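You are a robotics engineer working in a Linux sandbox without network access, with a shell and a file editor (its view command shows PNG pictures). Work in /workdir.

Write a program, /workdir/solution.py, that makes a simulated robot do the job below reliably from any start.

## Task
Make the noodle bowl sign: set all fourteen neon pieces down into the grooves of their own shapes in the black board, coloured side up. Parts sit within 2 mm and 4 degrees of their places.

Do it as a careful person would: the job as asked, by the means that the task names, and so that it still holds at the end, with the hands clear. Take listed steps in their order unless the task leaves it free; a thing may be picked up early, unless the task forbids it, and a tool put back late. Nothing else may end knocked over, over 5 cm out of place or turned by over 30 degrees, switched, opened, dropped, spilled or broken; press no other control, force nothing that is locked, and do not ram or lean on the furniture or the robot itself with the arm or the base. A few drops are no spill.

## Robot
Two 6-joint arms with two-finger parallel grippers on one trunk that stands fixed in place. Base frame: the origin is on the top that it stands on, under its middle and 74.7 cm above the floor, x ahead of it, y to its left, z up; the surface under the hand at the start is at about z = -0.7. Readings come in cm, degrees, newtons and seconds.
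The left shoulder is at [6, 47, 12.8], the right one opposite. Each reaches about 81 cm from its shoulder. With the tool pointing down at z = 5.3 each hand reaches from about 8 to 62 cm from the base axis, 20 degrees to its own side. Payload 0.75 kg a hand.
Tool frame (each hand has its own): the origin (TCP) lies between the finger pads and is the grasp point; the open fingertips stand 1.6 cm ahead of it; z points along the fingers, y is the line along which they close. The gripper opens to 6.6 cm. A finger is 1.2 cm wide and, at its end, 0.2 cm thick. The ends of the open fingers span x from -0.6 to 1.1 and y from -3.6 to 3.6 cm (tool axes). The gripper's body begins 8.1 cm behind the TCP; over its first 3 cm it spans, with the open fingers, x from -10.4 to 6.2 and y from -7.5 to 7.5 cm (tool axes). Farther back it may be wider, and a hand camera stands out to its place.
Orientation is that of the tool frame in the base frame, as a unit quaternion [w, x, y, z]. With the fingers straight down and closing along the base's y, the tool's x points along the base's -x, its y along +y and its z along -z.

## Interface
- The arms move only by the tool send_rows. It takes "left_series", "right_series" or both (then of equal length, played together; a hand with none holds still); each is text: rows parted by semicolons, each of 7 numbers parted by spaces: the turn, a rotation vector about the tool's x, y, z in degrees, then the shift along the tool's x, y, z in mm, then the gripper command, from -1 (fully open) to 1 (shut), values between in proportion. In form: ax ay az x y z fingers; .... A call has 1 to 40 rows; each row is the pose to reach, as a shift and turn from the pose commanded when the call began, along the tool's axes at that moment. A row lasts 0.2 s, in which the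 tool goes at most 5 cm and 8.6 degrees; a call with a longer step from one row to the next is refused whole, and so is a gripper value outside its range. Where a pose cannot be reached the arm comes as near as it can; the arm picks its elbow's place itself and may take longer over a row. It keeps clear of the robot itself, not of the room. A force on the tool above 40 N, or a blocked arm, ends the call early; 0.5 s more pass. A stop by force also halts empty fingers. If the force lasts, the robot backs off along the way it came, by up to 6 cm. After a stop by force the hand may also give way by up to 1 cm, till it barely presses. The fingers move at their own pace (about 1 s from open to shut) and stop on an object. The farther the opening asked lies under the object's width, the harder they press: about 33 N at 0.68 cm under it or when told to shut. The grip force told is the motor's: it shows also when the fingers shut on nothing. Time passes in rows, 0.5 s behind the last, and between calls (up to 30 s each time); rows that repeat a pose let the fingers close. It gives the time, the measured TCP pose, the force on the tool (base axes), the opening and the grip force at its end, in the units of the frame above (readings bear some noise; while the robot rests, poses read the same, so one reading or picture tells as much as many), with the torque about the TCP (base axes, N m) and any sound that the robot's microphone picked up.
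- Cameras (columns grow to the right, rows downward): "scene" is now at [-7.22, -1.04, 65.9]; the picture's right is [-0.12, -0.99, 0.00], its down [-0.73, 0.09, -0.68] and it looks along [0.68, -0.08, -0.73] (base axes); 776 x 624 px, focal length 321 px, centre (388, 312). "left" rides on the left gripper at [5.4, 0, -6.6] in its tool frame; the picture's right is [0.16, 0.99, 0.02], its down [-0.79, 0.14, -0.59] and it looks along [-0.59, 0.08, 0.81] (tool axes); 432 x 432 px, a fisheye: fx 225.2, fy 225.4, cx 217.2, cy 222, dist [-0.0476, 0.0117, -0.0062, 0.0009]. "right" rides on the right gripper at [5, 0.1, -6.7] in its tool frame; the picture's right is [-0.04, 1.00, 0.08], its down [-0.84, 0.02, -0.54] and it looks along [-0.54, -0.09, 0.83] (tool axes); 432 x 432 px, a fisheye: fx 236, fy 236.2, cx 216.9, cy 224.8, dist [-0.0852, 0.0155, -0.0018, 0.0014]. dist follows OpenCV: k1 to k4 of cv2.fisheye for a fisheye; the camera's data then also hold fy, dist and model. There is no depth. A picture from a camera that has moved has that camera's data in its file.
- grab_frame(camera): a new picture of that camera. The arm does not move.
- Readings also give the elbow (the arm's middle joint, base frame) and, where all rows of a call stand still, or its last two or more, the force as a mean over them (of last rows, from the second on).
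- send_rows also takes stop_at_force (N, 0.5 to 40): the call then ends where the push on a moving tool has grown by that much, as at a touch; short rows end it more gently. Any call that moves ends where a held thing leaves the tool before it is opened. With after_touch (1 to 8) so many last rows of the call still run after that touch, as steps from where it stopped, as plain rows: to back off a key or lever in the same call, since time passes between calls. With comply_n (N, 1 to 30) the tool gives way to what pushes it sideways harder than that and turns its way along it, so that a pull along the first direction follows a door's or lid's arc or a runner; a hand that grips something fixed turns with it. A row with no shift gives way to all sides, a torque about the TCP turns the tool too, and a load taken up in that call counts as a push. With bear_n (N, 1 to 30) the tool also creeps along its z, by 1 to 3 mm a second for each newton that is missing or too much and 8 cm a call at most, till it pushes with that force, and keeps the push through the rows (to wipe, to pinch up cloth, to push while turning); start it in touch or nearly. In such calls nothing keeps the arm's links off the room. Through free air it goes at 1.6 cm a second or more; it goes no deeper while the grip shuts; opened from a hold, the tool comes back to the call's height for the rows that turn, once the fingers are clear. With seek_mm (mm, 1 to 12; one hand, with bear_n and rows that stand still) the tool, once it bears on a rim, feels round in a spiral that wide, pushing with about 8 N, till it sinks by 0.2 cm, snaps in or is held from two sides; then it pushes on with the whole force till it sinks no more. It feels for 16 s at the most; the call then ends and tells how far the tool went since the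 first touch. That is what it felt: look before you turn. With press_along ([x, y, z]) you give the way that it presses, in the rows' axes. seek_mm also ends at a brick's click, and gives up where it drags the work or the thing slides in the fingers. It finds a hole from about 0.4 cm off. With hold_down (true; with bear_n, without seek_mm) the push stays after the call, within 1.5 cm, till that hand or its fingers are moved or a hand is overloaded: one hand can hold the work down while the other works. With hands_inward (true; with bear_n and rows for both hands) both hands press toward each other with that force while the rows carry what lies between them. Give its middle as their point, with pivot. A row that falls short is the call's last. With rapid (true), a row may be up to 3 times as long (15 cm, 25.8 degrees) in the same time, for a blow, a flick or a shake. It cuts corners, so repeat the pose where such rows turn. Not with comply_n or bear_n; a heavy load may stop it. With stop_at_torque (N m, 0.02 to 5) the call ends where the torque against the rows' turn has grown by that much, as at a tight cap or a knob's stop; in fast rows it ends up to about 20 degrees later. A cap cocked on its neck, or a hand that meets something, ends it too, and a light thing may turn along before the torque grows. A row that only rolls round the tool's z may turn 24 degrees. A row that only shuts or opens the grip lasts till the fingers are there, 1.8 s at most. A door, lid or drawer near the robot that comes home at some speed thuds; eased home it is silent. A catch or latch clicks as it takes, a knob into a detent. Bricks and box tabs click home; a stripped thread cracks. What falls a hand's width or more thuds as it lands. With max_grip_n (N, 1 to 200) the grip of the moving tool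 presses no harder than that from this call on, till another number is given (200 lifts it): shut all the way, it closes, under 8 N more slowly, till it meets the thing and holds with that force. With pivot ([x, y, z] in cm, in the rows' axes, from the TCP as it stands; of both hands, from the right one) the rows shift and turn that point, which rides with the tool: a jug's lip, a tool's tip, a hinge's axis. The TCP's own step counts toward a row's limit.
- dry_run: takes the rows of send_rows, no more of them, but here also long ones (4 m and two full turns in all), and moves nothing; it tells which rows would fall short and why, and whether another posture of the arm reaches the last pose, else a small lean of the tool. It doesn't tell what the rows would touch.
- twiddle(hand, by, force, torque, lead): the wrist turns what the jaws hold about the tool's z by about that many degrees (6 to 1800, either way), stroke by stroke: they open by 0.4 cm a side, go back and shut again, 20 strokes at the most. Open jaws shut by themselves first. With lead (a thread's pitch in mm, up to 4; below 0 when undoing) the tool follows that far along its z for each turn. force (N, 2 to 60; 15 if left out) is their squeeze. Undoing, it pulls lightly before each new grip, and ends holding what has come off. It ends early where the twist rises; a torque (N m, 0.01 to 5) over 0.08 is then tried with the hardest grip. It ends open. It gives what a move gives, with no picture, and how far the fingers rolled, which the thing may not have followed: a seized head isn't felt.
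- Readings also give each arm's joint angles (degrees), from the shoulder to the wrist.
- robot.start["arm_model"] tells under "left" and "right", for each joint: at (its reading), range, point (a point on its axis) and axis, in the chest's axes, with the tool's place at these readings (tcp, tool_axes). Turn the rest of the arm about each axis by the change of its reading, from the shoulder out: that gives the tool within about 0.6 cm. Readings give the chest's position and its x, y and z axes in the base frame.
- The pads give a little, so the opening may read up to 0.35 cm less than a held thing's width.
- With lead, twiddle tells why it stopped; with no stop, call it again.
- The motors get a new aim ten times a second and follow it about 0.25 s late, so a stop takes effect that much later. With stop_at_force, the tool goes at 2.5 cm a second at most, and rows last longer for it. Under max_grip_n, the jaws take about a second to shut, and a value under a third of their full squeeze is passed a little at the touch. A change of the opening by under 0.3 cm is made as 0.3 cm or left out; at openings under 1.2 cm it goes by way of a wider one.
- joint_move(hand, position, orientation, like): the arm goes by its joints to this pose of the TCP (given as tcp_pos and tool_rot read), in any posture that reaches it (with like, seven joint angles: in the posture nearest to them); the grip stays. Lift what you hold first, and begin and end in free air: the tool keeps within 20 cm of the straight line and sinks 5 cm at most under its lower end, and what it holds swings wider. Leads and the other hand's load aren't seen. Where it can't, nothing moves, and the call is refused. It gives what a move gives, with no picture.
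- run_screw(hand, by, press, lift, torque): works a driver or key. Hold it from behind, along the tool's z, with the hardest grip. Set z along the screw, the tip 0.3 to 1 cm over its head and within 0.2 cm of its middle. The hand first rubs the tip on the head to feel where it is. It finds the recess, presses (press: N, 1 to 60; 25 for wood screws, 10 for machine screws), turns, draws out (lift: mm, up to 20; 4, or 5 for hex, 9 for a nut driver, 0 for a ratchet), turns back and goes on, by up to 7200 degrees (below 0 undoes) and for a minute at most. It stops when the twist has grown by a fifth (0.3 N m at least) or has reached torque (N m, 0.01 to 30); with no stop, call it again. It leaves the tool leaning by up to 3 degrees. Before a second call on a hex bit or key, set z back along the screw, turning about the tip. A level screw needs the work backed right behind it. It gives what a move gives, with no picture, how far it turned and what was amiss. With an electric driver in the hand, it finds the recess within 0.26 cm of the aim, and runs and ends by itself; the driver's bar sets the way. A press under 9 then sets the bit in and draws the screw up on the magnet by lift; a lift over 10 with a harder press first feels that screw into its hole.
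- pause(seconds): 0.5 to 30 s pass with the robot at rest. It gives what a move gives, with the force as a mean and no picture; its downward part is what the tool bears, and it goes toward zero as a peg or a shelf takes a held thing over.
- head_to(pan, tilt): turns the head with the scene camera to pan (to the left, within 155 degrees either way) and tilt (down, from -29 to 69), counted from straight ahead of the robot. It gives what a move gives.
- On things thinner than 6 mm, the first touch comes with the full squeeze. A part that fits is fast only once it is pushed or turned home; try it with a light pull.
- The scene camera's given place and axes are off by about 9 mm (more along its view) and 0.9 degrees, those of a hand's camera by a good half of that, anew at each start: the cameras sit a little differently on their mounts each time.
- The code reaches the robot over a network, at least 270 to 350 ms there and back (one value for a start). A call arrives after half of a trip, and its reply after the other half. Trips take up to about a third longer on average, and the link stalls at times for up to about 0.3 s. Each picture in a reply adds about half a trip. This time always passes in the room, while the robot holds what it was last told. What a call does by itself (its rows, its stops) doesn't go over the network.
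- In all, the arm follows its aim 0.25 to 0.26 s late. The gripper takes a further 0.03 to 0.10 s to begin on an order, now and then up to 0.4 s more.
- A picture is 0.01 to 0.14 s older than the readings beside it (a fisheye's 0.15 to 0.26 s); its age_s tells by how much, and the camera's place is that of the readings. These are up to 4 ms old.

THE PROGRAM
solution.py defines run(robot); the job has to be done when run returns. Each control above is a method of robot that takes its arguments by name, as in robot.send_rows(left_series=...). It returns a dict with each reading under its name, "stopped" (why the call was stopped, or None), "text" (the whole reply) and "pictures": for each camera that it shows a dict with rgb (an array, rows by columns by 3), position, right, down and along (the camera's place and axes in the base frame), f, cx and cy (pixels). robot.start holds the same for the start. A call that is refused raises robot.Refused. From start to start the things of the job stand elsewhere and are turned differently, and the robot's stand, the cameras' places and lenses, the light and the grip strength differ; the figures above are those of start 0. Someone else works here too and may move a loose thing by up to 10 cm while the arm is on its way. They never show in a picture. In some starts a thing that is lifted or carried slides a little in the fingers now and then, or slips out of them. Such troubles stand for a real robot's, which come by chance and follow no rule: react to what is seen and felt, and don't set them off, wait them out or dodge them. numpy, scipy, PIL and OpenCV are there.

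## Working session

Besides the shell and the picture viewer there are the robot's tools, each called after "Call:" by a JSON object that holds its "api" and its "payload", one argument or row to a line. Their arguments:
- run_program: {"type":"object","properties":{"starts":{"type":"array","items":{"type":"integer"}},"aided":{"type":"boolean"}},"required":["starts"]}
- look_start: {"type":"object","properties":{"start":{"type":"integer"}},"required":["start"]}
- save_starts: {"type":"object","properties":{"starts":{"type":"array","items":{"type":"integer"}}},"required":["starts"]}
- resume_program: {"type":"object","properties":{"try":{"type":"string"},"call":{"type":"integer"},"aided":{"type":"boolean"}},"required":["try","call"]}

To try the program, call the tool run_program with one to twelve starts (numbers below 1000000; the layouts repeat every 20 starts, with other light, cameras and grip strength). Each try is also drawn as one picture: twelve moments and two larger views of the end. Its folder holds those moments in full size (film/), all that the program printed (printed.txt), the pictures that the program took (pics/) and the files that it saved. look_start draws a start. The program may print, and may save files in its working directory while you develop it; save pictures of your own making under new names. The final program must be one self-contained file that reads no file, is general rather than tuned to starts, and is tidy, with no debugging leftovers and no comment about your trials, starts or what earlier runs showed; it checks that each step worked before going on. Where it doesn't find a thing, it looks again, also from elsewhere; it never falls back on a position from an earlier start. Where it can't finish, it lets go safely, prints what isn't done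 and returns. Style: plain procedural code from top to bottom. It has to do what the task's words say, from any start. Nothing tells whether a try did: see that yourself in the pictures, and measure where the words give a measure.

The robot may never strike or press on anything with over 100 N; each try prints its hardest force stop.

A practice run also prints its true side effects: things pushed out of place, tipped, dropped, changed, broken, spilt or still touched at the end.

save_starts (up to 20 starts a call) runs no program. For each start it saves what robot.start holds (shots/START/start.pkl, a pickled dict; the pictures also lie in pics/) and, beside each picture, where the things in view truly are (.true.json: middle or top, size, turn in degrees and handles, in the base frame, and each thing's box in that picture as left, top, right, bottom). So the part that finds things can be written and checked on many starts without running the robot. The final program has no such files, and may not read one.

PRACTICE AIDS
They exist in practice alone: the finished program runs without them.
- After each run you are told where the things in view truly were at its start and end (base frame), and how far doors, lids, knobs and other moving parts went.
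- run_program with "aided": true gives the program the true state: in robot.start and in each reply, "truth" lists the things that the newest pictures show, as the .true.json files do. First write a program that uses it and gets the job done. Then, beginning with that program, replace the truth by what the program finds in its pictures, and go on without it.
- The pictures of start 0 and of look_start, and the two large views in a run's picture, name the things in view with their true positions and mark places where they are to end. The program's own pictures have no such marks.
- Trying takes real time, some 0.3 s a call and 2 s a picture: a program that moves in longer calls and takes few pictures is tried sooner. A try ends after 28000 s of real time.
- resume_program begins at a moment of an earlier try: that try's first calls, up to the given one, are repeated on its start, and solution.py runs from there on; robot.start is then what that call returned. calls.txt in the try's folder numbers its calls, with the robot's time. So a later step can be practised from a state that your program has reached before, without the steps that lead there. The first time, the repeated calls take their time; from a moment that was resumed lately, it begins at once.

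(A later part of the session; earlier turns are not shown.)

View /workdir/v/m.png

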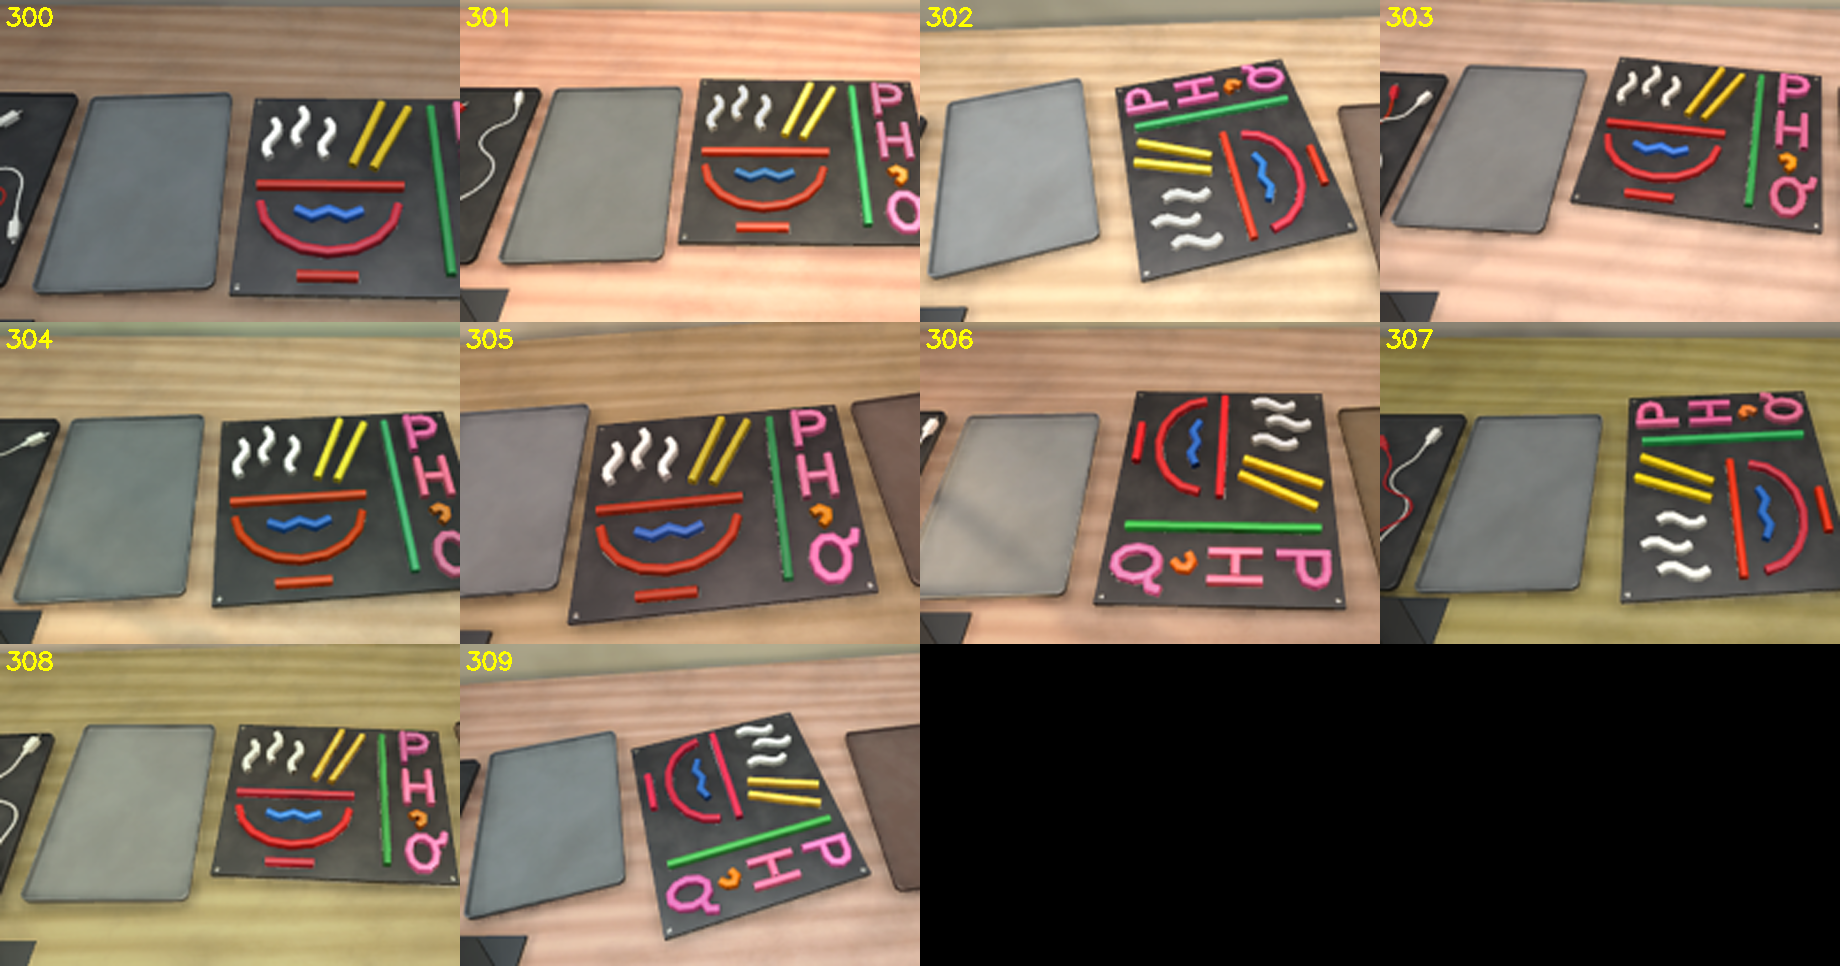

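Call:
{"api": "run_program", "payload": {
  "starts": [310,311,312,313,314,315,316,317,318,319]
}}

```text
start 310: the program ran to its end; ended at 1168 s after 530 calls; force stops 0; side effects: none; picture: runs/031_start310/film.png
truly, at the start (base frame, cm): grooved sign board middle [38.3, -2.1, -0.1], turned -9.0 degrees; neon bowl arc middle [52.3, 37.2, 0.6], turned 105.0 degrees; neon rim bar middle [35.9, -37.9, 0.6], turned 175.0 degrees; neon foot bar middle [31.9, 41.6, 0.6], turned -19.0 degrees; neon zigzag middle [46.2, 34.4, 0.6], turned 94.0 degrees; neon steam wave middle [40.2, 41.9, 0.6], turned 77.0 degrees; neon steam wave middle [39.3, 37.2, 0.6], turned -63.0 degrees; neon steam wave middle [38.1, 31.4, 0.6], turned 73.0 degrees; neon chopstick bar middle [41.6, -35.1, 0.6], turned 163.0 degrees; neon chopstick bar middle [28.5, -33.4, 0.6], turned -157.0 degrees; neon long bar middle [33.2, -40.7, 0.6], turned 178.0 degrees; neon letter p middle [45.4, -29.9, 0.6], turned 44.0 degrees; neon letter h middle [36.5, -27.2, 0.6], turned 80.0 degrees; neon letter o middle [24.2, -28.0, 0.6], turned -80.0 degrees; neon accent hook middle [32.2, 31.8, 0.6], turned 148.0 degrees; brown parts tray middle [34.3, -33.3, 0.0], turned -95.0 degrees
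truly, at the end (base frame, cm): grooved sign board middle [38.2, -2.2, -0.1], turned -9.0 degrees; neon bowl arc middle [30.5, -8.0, 0.8], turned -9.0 degrees; neon rim bar middle [31.5, -1.7, 0.8], turned 171.0 degrees; neon foot bar middle [29.6, -14.1, 0.8], turned -9.0 degrees; neon zigzag middle [30.9, -5.8, 0.8], turned -9.0 degrees; neon steam wave middle [32.3, 6.0, 0.8], turned -9.0 degrees; neon steam wave middle [28.8, 8.8, 0.8], turned 171.0 degrees; neon steam wave middle [24.8, 7.2, 0.8], turned -9.0 degrees; neon chopstick bar middle [37.9, 6.1, 0.8], turned -121.0 degrees; neon chopstick bar middle [41.0, 4.9, 0.8], turned -126.0 degrees; neon long bar middle [45.7, -3.4, 0.8], turned 81.0 degrees; neon letter p middle [53.1, 5.9, 0.8], turned -9.0 degrees; neon letter h middle [51.5, -2.6, 0.8], turned 171.0 degrees; neon letter o middle [50.2, -14.6, 0.8], turned -9.0 degrees; neon accent hook middle [50.1, -8.8, 0.8], turned -8.0 degrees; white jumper plug middle [32.8, 56.7, 0.3], turned -89.0 degrees
All fourteen pieces are seated.

start 311: the program ran to its end; ended at 1035 s after 494 calls; force stops 0; side effects: none; picture: runs/031_start311/film.png
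truly, at the start (base frame, cm): grooved sign board middle [43.2, -6.1, 0.0], turned -94.0 degrees; neon bowl arc middle [51.5, 29.5, 0.7], turned -100.0 degrees; neon rim bar middle [38.4, -42.8, 0.7], turned -178.0 degrees; neon foot bar middle [28.7, 34.2, 0.7], turned 60.0 degrees; neon zigzag middle [43.7, 27.1, 0.7], turned -104.0 degrees; neon steam wave middle [36.3, 35.4, 0.7], turned -28.0 degrees; neon steam wave middle [35.4, 29.7, 0.7], turned 97.0 degrees; neon steam wave middle [35.4, 25.4, 0.7], turned 76.0 degrees; neon chopstick bar middle [45.8, -39.5, 0.7], turned -176.0 degrees; neon chopstick bar middle [28.6, -40.3, 0.7], turned 26.0 degrees; neon long bar middle [37.5, -45.7, 0.7], turned -178.0 degrees; neon letter p middle [46.4, -32.6, 0.7], turned -141.0 degrees; neon letter h middle [37.0, -32.4, 0.7], turned 68.0 degrees; neon letter o middle [27.6, -32.0, 0.7], turned 112.0 degrees; neon accent hook middle [28.3, 24.9, 0.7], turned 50.0 degrees; grey parts tray middle [40.3, 29.9, 0.1], turned -95.0 degrees
truly, at the end (base frame, cm): grooved sign board middle [43.2, -6.1, 0.0], turned -94.0 degrees; neon bowl arc middle [36.4, 1.3, 0.9], turned -94.0 degrees; neon rim bar middle [43.0, 0.8, 0.9], turned 86.0 degrees; neon foot bar middle [30.0, 1.7, 0.9], turned -94.0 degrees; neon zigzag middle [38.7, 1.2, 0.9], turned -94.0 degrees; neon steam wave middle [53.7, 4.7, 0.9], turned -94.0 degrees; neon steam wave middle [51.1, 0.8, 0.9], turned -93.0 degrees; neon steam wave middle [51.6, 8.8, 0.9], turned 86.0 degrees; neon chopstick bar middle [50.7, -8.4, 0.9], turned -31.0 degrees; neon chopstick bar middle [51.7, -5.1, 0.9], turned 154.0 degrees; neon long bar middle [42.6, -14.1, 0.9], turned 176.0 degrees; neon letter p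 middle [52.9, -20.9, 0.9], turned -94.0 degrees; neon letter h middle [44.0, -20.0, 0.9], turned -94.0 degrees; neon letter o middle [31.4, -19.8, 0.9], turned -93.0 degrees; neon accent hook middle [37.5, -19.2, 0.9], turned -94.0 degrees; blue jumper plug middle [25.5, -61.4, 0.4], turned -122.0 degrees
All fourteen pieces are seated.

start 312: the program ran to its end; ended at 1045 s after 507 calls; force stops 0; side effects: none; picture: runs/031_start312/film.png
truly, at the start (base frame, cm): grooved sign board middle [44.2, -10.4, 0.2], turned -81.0 degrees; neon bowl arc middle [48.6, 23.3, 1.0], turned 104.0 degrees; neon rim bar middle [45.5, -46.9, 1.0], turned -171.0 degrees; neon foot bar middle [25.3, 26.1, 1.0], turned -56.0 degrees; neon zigzag middle [42.2, 19.4, 1.0], turned 94.0 degrees; neon steam wave middle [34.5, 29.4, 1.0], turned 120.0 degrees; neon steam wave middle [32.0, 23.9, 1.0], turned -47.0 degrees; neon steam wave middle [36.2, 17.8, 1.0], turned 113.0 degrees; neon chopstick bar middle [53.1, -41.6, 1.0], turned -173.0 degrees; neon chopstick bar middle [36.5, -44.7, 1.0], turned 28.0 degrees; neon long bar middle [45.8, -52.3, 1.0], turned -168.0 degrees; neon letter p middle [53.9, -34.3, 1.0], turned 148.0 degrees; neon letter h middle [42.9, -37.1, 1.0], turned 84.0 degrees; neon letter o middle [32.6, -40.2, 1.0], turned 92.0 degrees; neon accent hook middle [27.4, 17.7, 1.0], turned -116.0 degrees; grey parts tray middle [39.6, 22.9, 0.3], turned -81.0 degrees
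truly, at the end (base frame, cm): grooved sign board middle [44.2, -10.4, 0.2], turned -81.0 degrees; neon bowl arc middle [36.0, -4.7, 1.2], turned -81.0 degrees; neon rim bar middle [42.5, -3.7, 1.2], turned 98.0 degrees; neon foot bar middle [29.6, -5.6, 1.2], turned -82.0 degrees; neon zigzag middle [38.3, -4.2, 1.2], turned -82.0 degrees; neon steam wave middle [50.3, -1.9, 1.2], turned -81.0 degrees; neon steam wave middle [52.0, 2.3, 1.2], turned -81.0 degrees; neon steam wave middle [49.1, 5.9, 1.2], turned -82.0 degrees; neon chopstick bar middle [52.0, -11.0, 1.2], turned -18.0 degrees; neon chopstick bar middle [52.3, -7.5, 1.2], turned 166.0 degrees; neon long bar middle [45.3, -18.3, 1.2], turned -171.0 degrees; neon letter p middle [56.8, -22.7, 1.2], turned -81.0 degrees; neon letter h middle [48.0, -23.7, 1.2], turned -82.0 degrees; neon letter o middle [35.6, -26.2, 1.2], turned -82.0 degrees; neon accent hook middle [41.4, -24.2, 1.2], turned -82.0 degrees; blue jumper plug middle [33.2, -65.7, 0.7], turned -69.0 degrees
All fourteen pieces are seated.

start 313: the program ran to its end; ended at 1054 s after 491 calls; force stops 0; side effects: none; picture: runs/031_start313/film.png
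truly, at the start (base frame, cm): grooved sign board middle [45.9, -5.5, -0.1], turned -89.0 degrees; neon bowl arc middle [46.9, 25.9, 0.6], turned 104.0 degrees; neon rim bar middle [40.9, -45.7, 0.6], turned 174.0 degrees; neon foot bar middle [27.9, 33.4, 0.6], turned 140.0 degrees; neon zigzag middle [39.4, 25.1, 0.6], turned 87.0 degrees; neon steam wave middle [35.3, 33.8, 0.6], turned 34.0 degrees; neon steam wave middle [34.5, 27.8, 0.6], turned 53.0 degrees; neon steam wave middle [33.5, 22.6, 0.6], turned -75.0 degrees; neon chopstick bar middle [46.7, -41.8, 0.6], turned -170.0 degrees; neon chopstick bar middle [30.8, -42.2, 0.6], turned -4.0 degrees; neon long bar middle [38.8, -50.1, 0.6], turned -174.0 degrees; neon letter p middle [50.9, -34.5, 0.6], turned 71.0 degrees; neon letter h middle [39.1, -35.9, 0.6], turned -110.0 degrees; neon letter o middle [29.3, -36.4, 0.6], turned -29.0 degrees; neon accent hook middle [26.5, 23.1, 0.6], turned -170.0 degrees; grey parts tray middle [40.0, 26.6, 0.0], turned -92.0 degrees
truly, at the end (base frame, cm): grooved sign board middle [45.9, -5.5, -0.1], turned -89.0 degrees; neon bowl arc middle [38.9, 0.9, 0.8], turned -89.0 degrees; neon rim bar middle [45.2, 1.0, 0.8], turned 91.0 degrees; neon foot bar middle [32.8, 0.8, 0.8], turned 91.0 degrees; neon zigzag middle [41.0, 1.0, 0.8], turned -89.0 degrees; neon steam wave middle [52.8, 1.6, 0.8], turned -89.0 degrees; neon steam wave middle [52.5, 9.1, 0.8], turned 91.0 degrees; neon steam wave middle [54.8, 5.4, 0.8], turned -89.0 degrees; neon chopstick bar middle [53.8, -3.9, 0.8], turned -21.0 degrees; neon chopstick bar middle [53.1, -7.0, 0.8], turned 154.0 degrees; neon long bar middle [46.0, -13.0, 0.8], turned -179.0 degrees; neon letter p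 middle [56.2, -18.5, 0.8], turned -89.0 degrees; neon letter h middle [47.8, -18.5, 0.8], turned 91.0 degrees; neon letter o middle [35.8, -19.3, 0.8], turned -89.0 degrees; neon accent hook middle [41.5, -18.2, 0.8], turned -90.0 degrees; red jumper plug middle [28.5, 55.8, 0.4], turned -85.0 degrees
All fourteen pieces are seated.

start 314: the program ran to its end; ended at 1013 s after 471 calls; force stops 0; side effects: none; picture: runs/031_start314/film.png
truly, at the start (base frame, cm): grooved sign board middle [40.4, 2.5, 0.5], turned 177.0 degrees; neon bowl arc middle [46.9, 36.3, 1.2], turned 73.0 degrees; neon rim bar middle [43.2, -36.6, 1.2], turned -171.0 degrees; neon foot bar middle [24.0, 38.6, 1.2], turned 88.0 degrees; neon zigzag middle [37.9, 35.0, 1.2], turned 80.0 degrees; neon steam wave middle [30.0, 43.3, 1.2], turned -29.0 degrees; neon steam wave middle [31.4, 35.6, 1.2], turned 83.0 degrees; neon steam wave middle [30.4, 31.6, 1.2], turned 61.0 degrees; neon chopstick bar middle [49.0, -30.7, 1.2], turned 174.0 degrees; neon chopstick bar middle [31.4, -35.3, 1.2], turned -146.0 degrees; neon long bar middle [39.1, -40.3, 1.2], turned -173.0 degrees; neon letter p middle [40.1, -24.4, 1.2], turned 77.0 degrees; neon letter h middle [49.8, -24.6, 1.2], turned 39.0 degrees; neon letter o middle [27.2, -27.2, 1.2], turned 126.0 degrees; neon accent hook middle [23.7, 31.3, 1.2], turned -81.0 degrees; grey parts tray middle [37.0, 35.6, 0.6], turned -91.0 degrees
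truly, at the end (base frame, cm): grooved sign board middle [40.4, 2.5, 0.5], turned 177.0 degrees; neon bowl arc middle [47.6, 9.4, 1.4], turned 177.0 degrees; neon rim bar middle [47.2, 2.7, 1.4], turned -3.0 degrees; neon foot bar middle [48.0, 15.8, 1.4], turned -3.0 degrees; neon zigzag middle [47.5, 7.1, 1.4], turned 177.0 degrees; neon steam wave middle [55.3, -5.7, 1.4], turned -4.0 degrees; neon steam wave middle [47.4, -5.2, 1.4], turned 176.0 degrees; neon steam wave middle [51.2, -7.7, 1.4], turned 176.0 degrees; neon chopstick bar middle [41.5, -6.1, 1.4], turned -115.0 degrees; neon chopstick bar middle [38.1, -5.1, 1.4], turned -120.0 degrees; neon long bar middle [32.4, 2.9, 1.4], turned -93.0 degrees; neon letter p middle [25.8, -7.4, 1.4], turned 177.0 degrees; neon letter h middle [26.5, 1.6, 1.4], turned -3.0 degrees; neon letter o middle [26.7, 14.3, 1.4], turned 177.0 degrees; neon accent hook middle [27.4, 8.2, 1.4], turned 176.0 degrees; blue jumper plug middle [25.0, -56.7, 1.0], turned -163.0 degrees
All fourteen pieces are seated.

start 315: the program ran to its end; ended at 1010 s after 487 calls; force stops 0; side effects: none; picture: runs/031_start315/film.png
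truly, at the start (base frame, cm): grooved sign board middle [39.5, -2.8, -0.3], turned -90.0 degrees; neon bowl arc middle [46.7, 33.2, 0.4], turned 102.0 degrees; neon rim bar middle [47.3, -40.2, 0.4], turned -173.0 degrees; neon foot bar middle [22.4, 36.2, 0.4], turned 111.0 degrees; neon zigzag middle [38.1, 32.2, 0.4], turned 116.0 degrees; neon steam wave middle [32.2, 39.5, 0.4], turned -151.0 degrees; neon steam wave middle [32.0, 32.6, 0.4], turned 79.0 degrees; neon steam wave middle [33.6, 25.3, 0.4], turned 62.0 degrees; neon chopstick bar middle [50.9, -35.8, 0.4], turned -169.0 degrees; neon chopstick bar middle [35.1, -38.7, 0.4], turned -173.0 degrees; neon long bar middle [42.8, -43.7, 0.4], turned -176.0 degrees; neon letter p middle [42.6, -29.4, 0.4], turned 125.0 degrees; neon letter h middle [51.9, -29.9, 0.4], turned -93.0 degrees; neon letter o middle [29.8, -31.8, 0.4], turned -174.0 degrees; neon accent hook middle [25.1, 25.1, 0.4], turned -12.0 degrees; grey parts tray middle [36.5, 32.6, -0.2], turned -88.0 degrees
truly, at the end (base frame, cm): grooved sign board middle [39.5, -2.8, -0.3], turned -90.0 degrees; neon bowl arc middle [32.1, 4.2, 0.6], turned -90.0 degrees; neon rim bar middle [38.8, 4.1, 0.6], turned 90.0 degrees; neon foot bar middle [25.7, 4.1, 0.6], turned 90.0 degrees; neon zigzag middle [34.4, 4.2, 0.6], turned -90.0 degrees; neon steam wave middle [46.9, 4.7, 0.6], turned 90.0 degrees; neon steam wave middle [46.8, 12.7, 0.6], turned 90.0 degrees; neon steam wave middle [49.1, 8.7, 0.6], turned 90.0 degrees; neon chopstick bar middle [48.0, -1.1, 0.6], turned -22.0 degrees; neon chopstick bar middle [47.2, -4.5, 0.6], turned -27.0 degrees; neon long bar middle [39.5, -10.8, 0.6], turned -180.0 degrees; neon letter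 p middle [50.3, -16.8, 0.6], turned -90.0 degrees; neon letter h middle [41.3, -16.6, 0.6], turned -90.0 degrees; neon letter o middle [28.7, -17.3, 0.6], turned -89.0 degrees; neon accent hook middle [34.7, -16.1, 0.6], turned -90.0 degrees; blue jumper plug middle [32.3, -59.4, 0.1], turned -63.0 degrees
All fourteen pieces are seated.

start 316: the program ran to its end; ended at 1078 s after 507 calls; force stops 0; side effects: none; picture: runs/031_start316/film.png
truly, at the start (base frame, cm): grooved sign board middle [38.9, -3.5, 0.4], turned -85.0 degrees; neon bowl arc middle [46.7, 30.7, 1.2], turned 86.0 degrees; neon rim bar middle [43.2, -42.3, 1.2], turned 2.0 degrees; neon foot bar middle [23.4, 33.1, 1.2], turned -79.0 degrees; neon zigzag middle [37.9, 28.5, 1.2], turned 91.0 degrees; neon steam wave middle [30.3, 38.0, 1.2], turned -109.0 degrees; neon steam wave middle [30.7, 32.4, 1.2], turned -59.0 degrees; neon steam wave middle [30.3, 24.9, 1.2], turned 100.0 degrees; neon chopstick bar middle [49.7, -38.7, 1.2], turned -177.0 degrees; neon chopstick bar middle [33.5, -38.7, 1.2], turned -177.0 degrees; neon long bar middle [40.2, -45.9, 1.2], turned -1.0 degrees; neon letter p middle [50.3, -33.3, 1.2], turned -101.0 degrees; neon letter h middle [41.3, -33.0, 1.2], turned 94.0 degrees; neon letter o middle [30.1, -32.1, 1.2], turned -12.0 degrees; neon accent hook middle [23.9, 22.4, 1.2], turned -29.0 degrees; brown parts tray middle [40.9, -37.9, 0.5], turned -86.0 degrees
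truly, at the end (base frame, cm): grooved sign board middle [38.9, -3.5, 0.4], turned -85.0 degrees; neon bowl arc middle [30.5, 3.1, 1.4], turned -85.0 degrees; neon rim bar middle [37.5, 3.9, 1.4], turned -84.0 degrees; neon foot bar middle [23.6, 2.6, 1.4], turned 95.0 degrees; neon zigzag middle [32.9, 3.4, 1.4], turned -85.0 degrees; neon steam wave middle [45.2, 13.6, 1.4], turned -84.0 degrees; neon steam wave middle [48.1, 9.6, 1.4], turned -85.0 degrees; neon steam wave middle [46.0, 5.2, 1.4], turned -85.0 degrees; neon chopstick bar middle [47.7, -0.9, 1.4], turned -17.0 degrees; neon chopstick bar middle [47.2, -4.6, 1.4], turned -22.0 degrees; neon long bar middle [39.6, -12.0, 1.4], turned 5.0 degrees; neon letter p middle [51.7, -17.3, 1.4], turned -85.0 degrees; neon letter h middle [42.2, -18.0, 1.4], turned 95.0 degrees; neon letter o middle [28.7, -19.9, 1.4], turned -85.0 degrees; neon accent hook middle [35.0, -18.2, 1.4], turned -86.0 degrees; blue jumper plug middle [31.5, -59.0, 0.8], turned -119.0 degrees
All fourteen pieces are seated.

start 317: the program ran to its end; ended at 1130 s after 549 calls; force stops 0; side effects: none; picture: runs/031_start317/film.png
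truly, at the start (base frame, cm): grooved sign board middle [38.2, -5.9, 0.4], turned -86.0 degrees; neon bowl arc middle [45.0, 31.6, 1.2], turned -97.0 degrees; neon rim bar middle [43.0, -42.7, 1.2], turned -176.0 degrees; neon foot bar middle [21.3, 34.7, 1.2], turned 69.0 degrees; neon zigzag middle [35.8, 29.8, 1.2], turned -94.0 degrees; neon steam wave middle [28.2, 37.8, 1.2], turned -25.0 degrees; neon steam wave middle [26.9, 29.9, 1.2], turned 90.0 degrees; neon steam wave middle [30.1, 23.6, 1.2], turned 90.0 degrees; neon chopstick bar middle [48.0, -39.6, 1.2], turned -179.0 degrees; neon chopstick bar middle [31.5, -40.3, 1.2], turned -177.0 degrees; neon long bar middle [39.6, -47.9, 1.2], turned -176.0 degrees; neon letter p middle [48.5, -32.6, 1.2], turned -11.0 degrees; neon letter h middle [39.0, -33.0, 1.2], turned -76.0 degrees; neon letter o middle [28.3, -34.1, 1.2], turned 64.0 degrees; neon accent hook middle [22.2, 25.7, 1.2], turned -76.0 degrees; grey parts tray middle [35.1, 30.3, 0.5], turned -87.0 degrees
truly, at the end (base frame, cm): grooved sign board middle [38.2, -5.9, 0.4], turned -86.0 degrees; neon bowl arc middle [30.0, 1.1, 1.4], turned -87.0 degrees; neon rim bar middle [37.1, 1.4, 1.4], turned 94.0 degrees; neon foot bar middle [23.2, 0.6, 1.4], turned 93.0 degrees; neon zigzag middle [32.5, 1.2, 1.4], turned -87.0 degrees; neon steam wave middle [45.0, 10.8, 1.4], turned -87.0 degrees; neon steam wave middle [47.7, 6.8, 1.4], turned 93.0 degrees; neon steam wave middle [45.6, 2.5, 1.4], turned 93.0 degrees; neon chopstick bar middle [47.1, -3.6, 1.4], turned -19.0 degrees; neon chopstick bar middle [46.5, -7.3, 1.4], turned -23.0 degrees; neon long bar middle [38.7, -14.4, 1.4], turned -176.0 degrees; neon letter p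 middle [50.5, -20.1, 1.4], turned -87.0 degrees; neon letter h middle [41.0, -20.5, 1.4], turned -87.0 degrees; neon letter o middle [27.5, -21.9, 1.4], turned -87.0 degrees; neon accent hook middle [33.9, -20.4, 1.4], turned -87.0 degrees; blue jumper plug middle [28.9, -58.0, 0.8], turned -67.0 degrees
The letter H slipped out of the fingers.
The letter H slipped out of the fingers.
The foot bar slipped out of the fingers.
All fourteen pieces are seated.

start 318: the program ran to its end; ended at 1107 s after 515 calls; force stops 0; side effects: none; picture: runs/031_start318/film.png
truly, at the start (base frame, cm): grooved sign board middle [39.8, 0.6, 0.6], turned -98.0 degrees; neon bowl arc middle [54.6, 34.4, 1.4], turned 82.0 degrees; neon rim bar middle [36.1, -37.2, 1.4], turned 175.0 degrees; neon foot bar middle [32.3, 41.2, 1.4], turned 52.0 degrees; neon zigzag middle [47.3, 37.1, 1.4], turned 81.0 degrees; neon steam wave middle [39.6, 43.2, 1.4], turned -139.0 degrees; neon steam wave middle [39.3, 36.3, 1.4], turned 35.0 degrees; neon steam wave middle [39.9, 29.9, 1.4], turned 100.0 degrees; neon chopstick bar middle [43.7, -34.6, 1.4], turned 179.0 degrees; neon chopstick bar middle [26.5, -32.1, 1.4], turned 170.0 degrees; neon long bar middle [33.0, -41.7, 1.4], turned 177.0 degrees; neon letter p middle [45.3, -27.5, 1.4], turned 178.0 degrees; neon letter h middle [36.4, -26.8, 1.4], turned 153.0 degrees; neon letter o middle [25.3, -27.0, 1.4], turned -79.0 degrees; neon accent hook middle [31.4, 30.9, 1.4], turned -72.0 degrees; grey parts tray middle [45.0, 35.9, 0.7], turned -98.0 degrees
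truly, at the end (base frame, cm): grooved sign board middle [39.8, 0.6, 0.6], turned -98.0 degrees; neon bowl arc middle [33.0, 9.2, 1.6], turned -98.0 degrees; neon rim bar middle [40.1, 8.1, 1.6], turned 82.0 degrees; neon foot bar middle [26.0, 10.1, 1.6], turned -98.0 degrees; neon zigzag middle [35.4, 8.8, 1.6], turned -98.0 degrees; neon steam wave middle [50.1, 16.0, 1.6], turned 82.0 degrees; neon steam wave middle [48.8, 7.5, 1.6], turned -98.0 degrees; neon steam wave middle [51.9, 11.4, 1.6], turned 82.0 degrees; neon chopstick bar middle [49.3, 1.0, 1.6], turned 151.0 degrees; neon chopstick bar middle [47.8, -2.6, 1.6], turned 145.0 degrees; neon long bar middle [38.5, -8.1, 1.6], turned 172.0 degrees; neon letter p middle [49.2, -16.2, 1.6], turned -98.0 degrees; neon letter h middle [39.6, -14.6, 1.6], turned 82.0 degrees; neon letter o middle [25.8, -13.3, 1.6], turned -98.0 degrees; neon accent hook middle [32.5, -13.0, 1.6], turned -97.0 degrees; white jumper plug middle [33.1, 57.0, 1.0], turned -88.0 degrees
All fourteen pieces are seated.

start 319: the program ran to its end; ended at 1183 s after 545 calls; force stops 0; side effects: none; picture: runs/031_start319/film.png
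truly, at the start (base frame, cm): grooved sign board middle [45.6, 5.6, -0.4], turned -169.0 degrees; neon bowl arc middle [46.7, 38.2, 0.4], turned -97.0 degrees; neon rim bar middle [41.9, -32.6, 0.4], turned -178.0 degrees; neon foot bar middle [23.2, 42.0, 0.4], turned 72.0 degrees; neon zigzag middle [38.6, 35.6, 0.4], turned 97.0 degrees; neon steam wave middle [34.1, 45.5, 0.4], turned 93.0 degrees; neon steam wave middle [29.6, 38.6, 0.4], turned -171.0 degrees; neon steam wave middle [32.8, 30.8, 0.4], turned -34.0 degrees; neon chopstick bar middle [48.2, -27.9, 0.4], turned -5.0 degrees; neon chopstick bar middle [31.9, -29.5, 0.4], turned -168.0 degrees; neon long bar middle [39.9, -38.0, 0.4], turned -174.0 degrees; neon letter p middle [51.7, -20.1, 0.4], turned 171.0 degrees; neon letter h middle [40.0, -21.7, 0.4], turned 175.0 degrees; neon letter o middle [27.6, -22.9, 0.4], turned 7.0 degrees; neon accent hook middle [24.2, 29.8, 0.4], turned 86.0 degrees; grey parts tray middle [38.1, 38.2, -0.2], turned -85.0 degrees
truly, at the end (base frame, cm): grooved sign board middle [45.6, 5.6, -0.4], turned -169.0 degrees; neon bowl arc middle [50.9, 13.9, 0.6], turned -169.0 degrees; neon rim bar middle [52.1, 7.4, 0.6], turned -169.0 degrees; neon foot bar middle [49.8, 20.0, 0.6], turned -170.0 degrees; neon zigzag middle [51.3, 11.7, 0.6], turned -170.0 degrees; neon steam wave middle [61.7, 1.2, 0.6], turned -170.0 degrees; neon steam wave middle [58.3, -1.7, 0.6], turned 11.0 degrees; neon steam wave middle [54.1, -0.2, 0.6], turned -168.0 degrees; neon chopstick bar middle [45.2, -2.2, 0.6], turned -106.0 degrees; neon chopstick bar middle [48.6, -2.3, 0.6], turned 79.0 degrees; neon long bar middle [37.9, 4.2, 0.6], turned 101.0 degrees; neon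 letter p middle [34.1, -7.1, 0.6], turned -169.0 degrees; neon letter h middle [32.7, 1.4, 0.6], turned -170.0 degrees; neon letter o middle [29.9, 13.5, 0.6], turned -170.0 degrees; neon accent hook middle [32.0, 7.9, 0.6], turned -170.0 degrees; yellow jumper plug middle [31.9, -56.7, 0.1], turned -112.0 degrees
All fourteen pieces are seated.
```

```bash
cd /workdir && md5sum solution.py final_v8.py && cat > e031.txt <<'EOF'
310 38.2 -2.2 -9;30.5 -8.0 -9;31.5 -1.7 171;29.6 -14.1 -9;30.9 -5.8 -9;32.3 6.0 -9;28.8 8.8 171;24.8 7.2 -9;37.9 6.1 -121;41.0 4.9 -126;45.7 -3.4 81;53.1 5.9 -9;51.5 -2.6 171;50.2 -14.6 -9;50.1 -8.8 -8
311 43.2 -6.1 -94;36.4 1.3 -94;43.0 0.8 86;30.0 1.7 -94;38.7 1.2 -94;53.7 4.7 -94;51.1 0.8 -93;51.6 8.8 86;50.7 -8.4 -31;51.7 -5.1 154;42.6 -14.1 176;52.9 -20.9 -94;44.0 -20.0 -94;31.4 -19.8 -93;37.5 -19.2 -94
312 44.2 -10.4 -81;36.0 -4.7 -81;42.5 -3.7 98;29.6 -5.6 -82;38.3 -4.2 -82;50.3 -1.9 -81;52.0 2.3 -81;49.1 5.9 -82;52.0 -11.0 -18;52.3 -7.5 166;45.3 -18.3 -171;56.8 -22.7 -81;48.0 -23.7 -82;35.6 -26.2 -82;41.4 -24.2 -82
313 45.9 -5.5 -89;38.9 0.9 -89;45.2 1.0 91;32.8 0.8 91;41.0 1.0 -89;52.8 1.6 -89;52.5 9.1 91;54.8 5.4 -89;53.8 -3.9 -21;53.1 -7.0 154;46.0 -13.0 -179;56.2 -18.5 -89;47.8 -18.5 91;35.8 -19.3 -89;41.5 -18.2 -90
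314 40.4 2.5 177;47.6 9.4 177;47.2 2.7 -3;48.0 15.8 -3;47.5 7.1 177;55.3 -5.7 -4;47.4 -5.2 176;51.2 -7.7 176;41.5 -6.1 -115;38.1 -5.1 -120;32.4 2.9 -93;25.8 -7.4 177;26.5 1.6 -3;26.7 14.3 177;27.4 8.2 176
315 39.5 -2.8 -90;32.1 4.2 -90;38.8 4.1 90;25.7 4.1 90;34.4 4.2 -90;46.9 4.7 90;46.8 12.7 90;49.1 8.7 90;48.0 -1.1 -22;47.2 -4.5 -27;39.5 -10.8 -180;50.3 -16.8 -90;41.3 -16.6 -90;28.7 -17.3 -89;34.7 -16.1 -90
316 38.9 -3.5 -85;30.5 3.1 -85;37.5 3.9 -84;23.6 2.6 95;32.9 3.4 -85;45.2 13.6 -84;48.1 9.6 -85;46.0 5.2 -85;47.7 -0.9 -17;47.2 -4.6 -22;39.6 -12.0 5;51.7 -17.3 -85;42.2 -18.0 95;28.7 -19.9 -85;35.0 -18.2 -86
317 38.2 -5.9 -86;30.0 1.1 -87;37.1 1.4 94;23.2 0.6 93;32.5 1.2 -87;45.0 10.8 -87;47.7 6.8 93;45.6 2.5 93;47.1 -3.6 -19;46.5 -7.3 -23;38.7 -14.4 -176;50.5 -20.1 -87;41.0 -20.5 -87;27.5 -21.9 -87;33.9 -20.4 -87
318 39.8 0.6 -98;33.0 9.2 -98;40.1 8.1 82;26.0 10.1 -98;35.4 8.8 -98;50.1 16.0 82;48.8 7.5 -98;51.9 11.4 82;49.3 1.0 151;47.8 -2.6 145;38.5 -8.1 172;49.2 -16.2 -98;39.6 -14.6 82;25.8 -13.3 -98;32.5 -13.0 -97
319 45.6 5.6 -169;50.9 13.9 -169;52.1 7.4 -169;49.8 20.0 -170;51.3 11.7 -170;61.7 1.2 -170;58.3 -1.7 11;54.1 -0.2 -168;45.2 -2.2 -106;48.6 -2.3 79;37.9 4.2 101;34.1 -7.1 -169;32.7 1.4 -170;29.9 13.5 -170;32.0 7.9 -170
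EOF
cat ev2.py; python3 ev2.py 031
```

```text
d89597520c40c4c9cca53375b9128ab6  solution.py
d89597520c40c4c9cca53375b9128ab6  final_v8.py
from dev import *
from dev import _C
import json
order=['bowl arc','rim bar','foot bar','zigzag']+['steam wave']*3+['chopstick']*2+['long bar','letter P','letter H','letter O','accent hook']
ims=[]
for l in open(f'e{sys.argv[1]}.txt'):
    n,r=l.split(' ',1);R=np.array([[float(x) for x in p.split()] for p in r.split(';')]);b=R[0]
    t=json.load(open(sorted(glob.glob(f'shots/{int(n)%20}/**/*scene.true.json',recursive=True))[0]));t=t if isinstance(t,list) else next(v for v in t.values() if isinstance(v,list))
    bd=[x for x in t if 'board' in x['name']][0];sc=sum(bd['size'][:2])/70
    def offs(dy):
        B=flat(*b[:2],0,(b[2]+dy)*DEG);o=[]
        for k,x in zip(order,R[1:]):
            m=180 if KINDS[k][1] else 360
            o.append(min((10*norm(x[:2]-apply(B@seat_of(i,sc),_C[k]*sc)[:2]),abs((x[2]-yaw_of(B@seat_of(i,sc))/DEG+m/2)%m-m/2),i) for i,g in enumerate(GROOVES) if g[0]==k))
        return np.array(o)
    o=min((offs(d) for d in np.arange(-.5,.51,.05)),key=lambda o:(o[:,0]**2).sum())
    print(n,'scale %.3f'%sc,'grooves',len(set(o[:,2])),'max mm %.1f'%o[:,0].max(),'max deg %.1f'%o[:,1].max())
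    im=cv2.imread(sorted(glob.glob(f'runs/{sys.argv[1]}_start{n}/film/11_*'))[0])[...,::-1]
    im=cv2.resize(im[140:280,180:380],None,fx=2.3,fy=2.3,interpolation=cv2.INTER_CUBIC);cv2.putText(im,n,(5,25),0,.8,(255,255,0),2);ims.append(im)
sheet(ims,4)
310 scale 0.953 grooves 14 max mm 1.1 max deg 1.0
311 scale 0.994 grooves 14 max mm 1.4 max deg 0.8
312 scale 0.990 grooves 14 max mm 1.3 max deg 0.7
313 scale 0.934 grooves 14 max mm 1.3 max deg 1.1
314 scale 0.987 grooves 14 max mm 1.6 max deg 0.8
315 scale 0.994 grooves 14 max mm 1.2 max deg 0.6
316 scale 1.060 grooves 14 max mm 1.3 max deg 1.4
317 scale 1.054 grooves 14 max mm 1.3 max deg 0.6
318 scale 1.081 grooves 14 max mm 1.7 max deg 0.9
319 scale 0.969 grooves 14 max mm 1.3 max deg 1.4
```

```bash
cd /workdir && for d in runs/030_start3* runs/031_start3*; do echo "== $d"; cat $d/printed.txt | head -30; done
```

```text
== runs/030_start300
All fourteen pieces are seated.
== runs/030_start301
All fourteen pieces are seated.
== runs/030_start302
All fourteen pieces are seated.
== runs/030_start303
All fourteen pieces are seated.
== runs/030_start304
All fourteen pieces are seated.
== runs/030_start305
All fourteen pieces are seated.
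== runs/030_start306
All fourteen pieces are seated.
== runs/030_start307
All fourteen pieces are seated.
== runs/030_start308
All fourteen pieces are seated.
== runs/030_start309
All fourteen pieces are seated.
== runs/031_start310
All fourteen pieces are seated.
== runs/031_start311
All fourteen pieces are seated.
== runs/031_start312
All fourteen pieces are seated.
== runs/031_start313
All fourteen pieces are seated.
== runs/031_start314
All fourteen pieces are seated.
== runs/031_start315
All fourteen pieces are seated.
== runs/031_start316
All fourteen pieces are seated.
== runs/031_start317
The letter H slipped out of the fingers.
The letter H slipped out of the fingers.
The foot bar slipped out of the fingers.
All fourteen pieces are seated.
== runs/031_start318
All fourteen pieces are seated.
== runs/031_start319
All fourteen pieces are seated.
```

View /workdir/v/m.png

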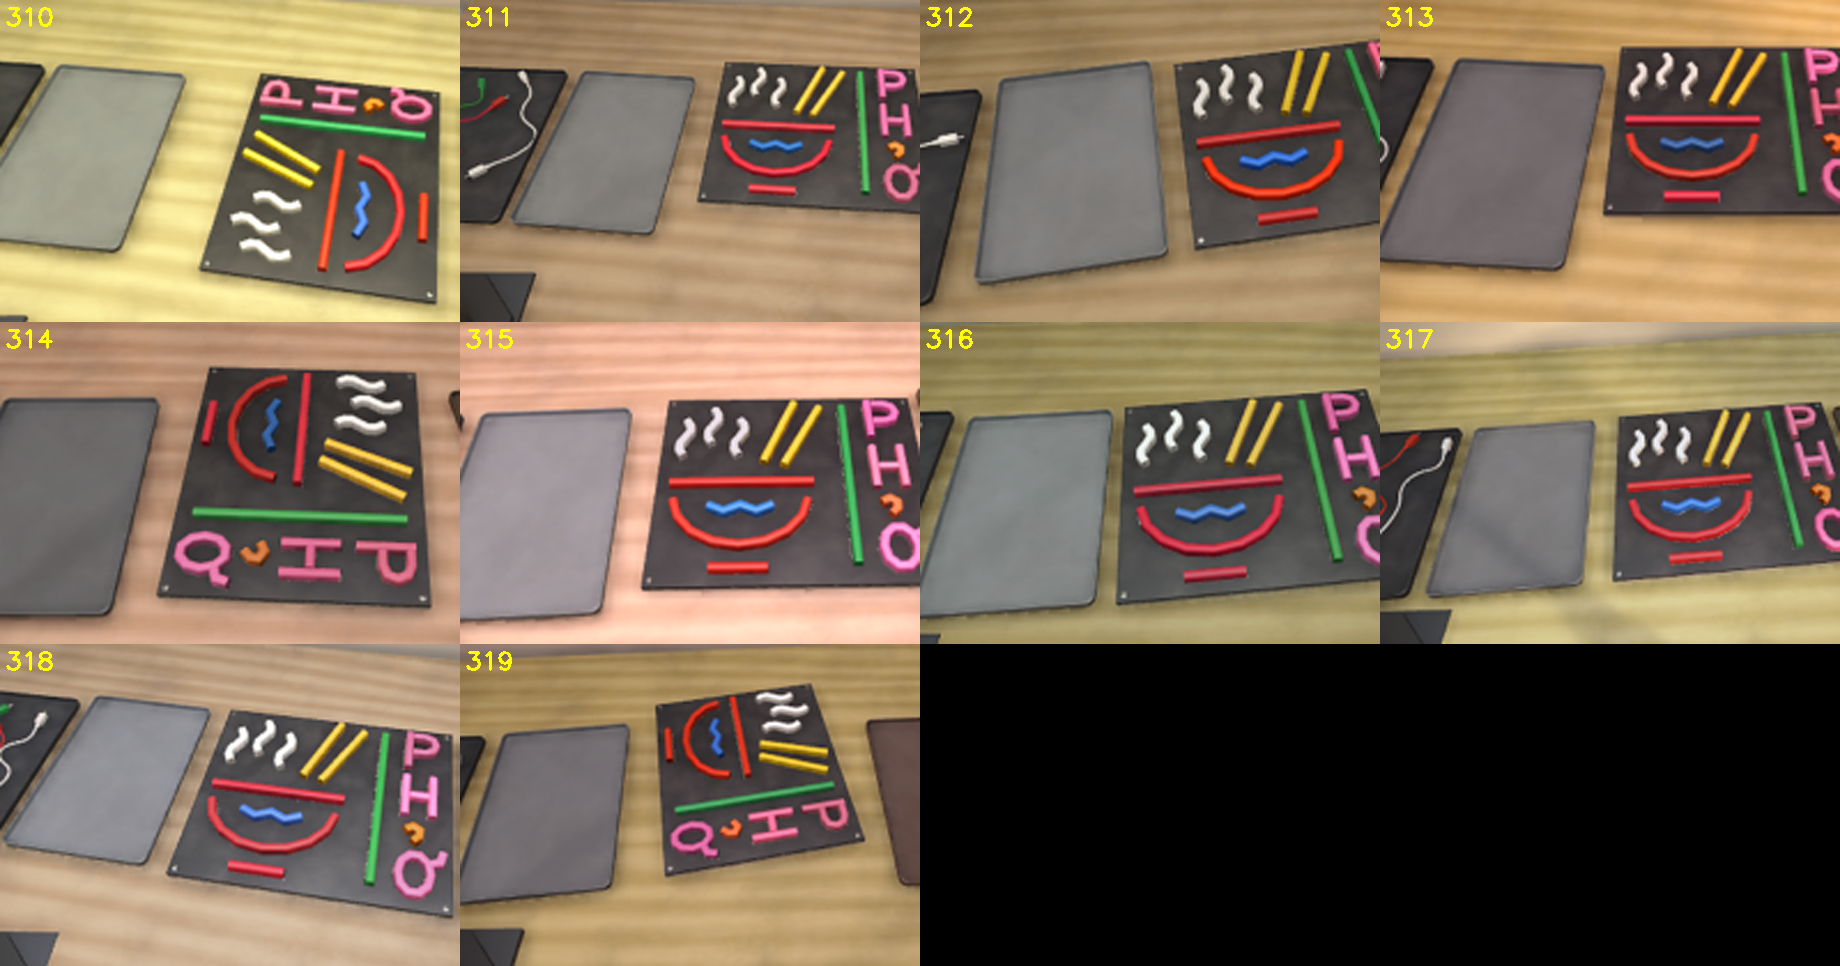

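```bash
cd /workdir && sed 's/im\[140:280,180:380\]/im[145:280,255:435]/; s/fx=2.3,fy=2.3/fx=2.6,fy=2.6/' ev2.py > ev3.py && python3 ev3.py 031 >/dev/null && md5sum solution.py
```

```text
d89597520c40c4c9cca53375b9128ab6  solution.py
```

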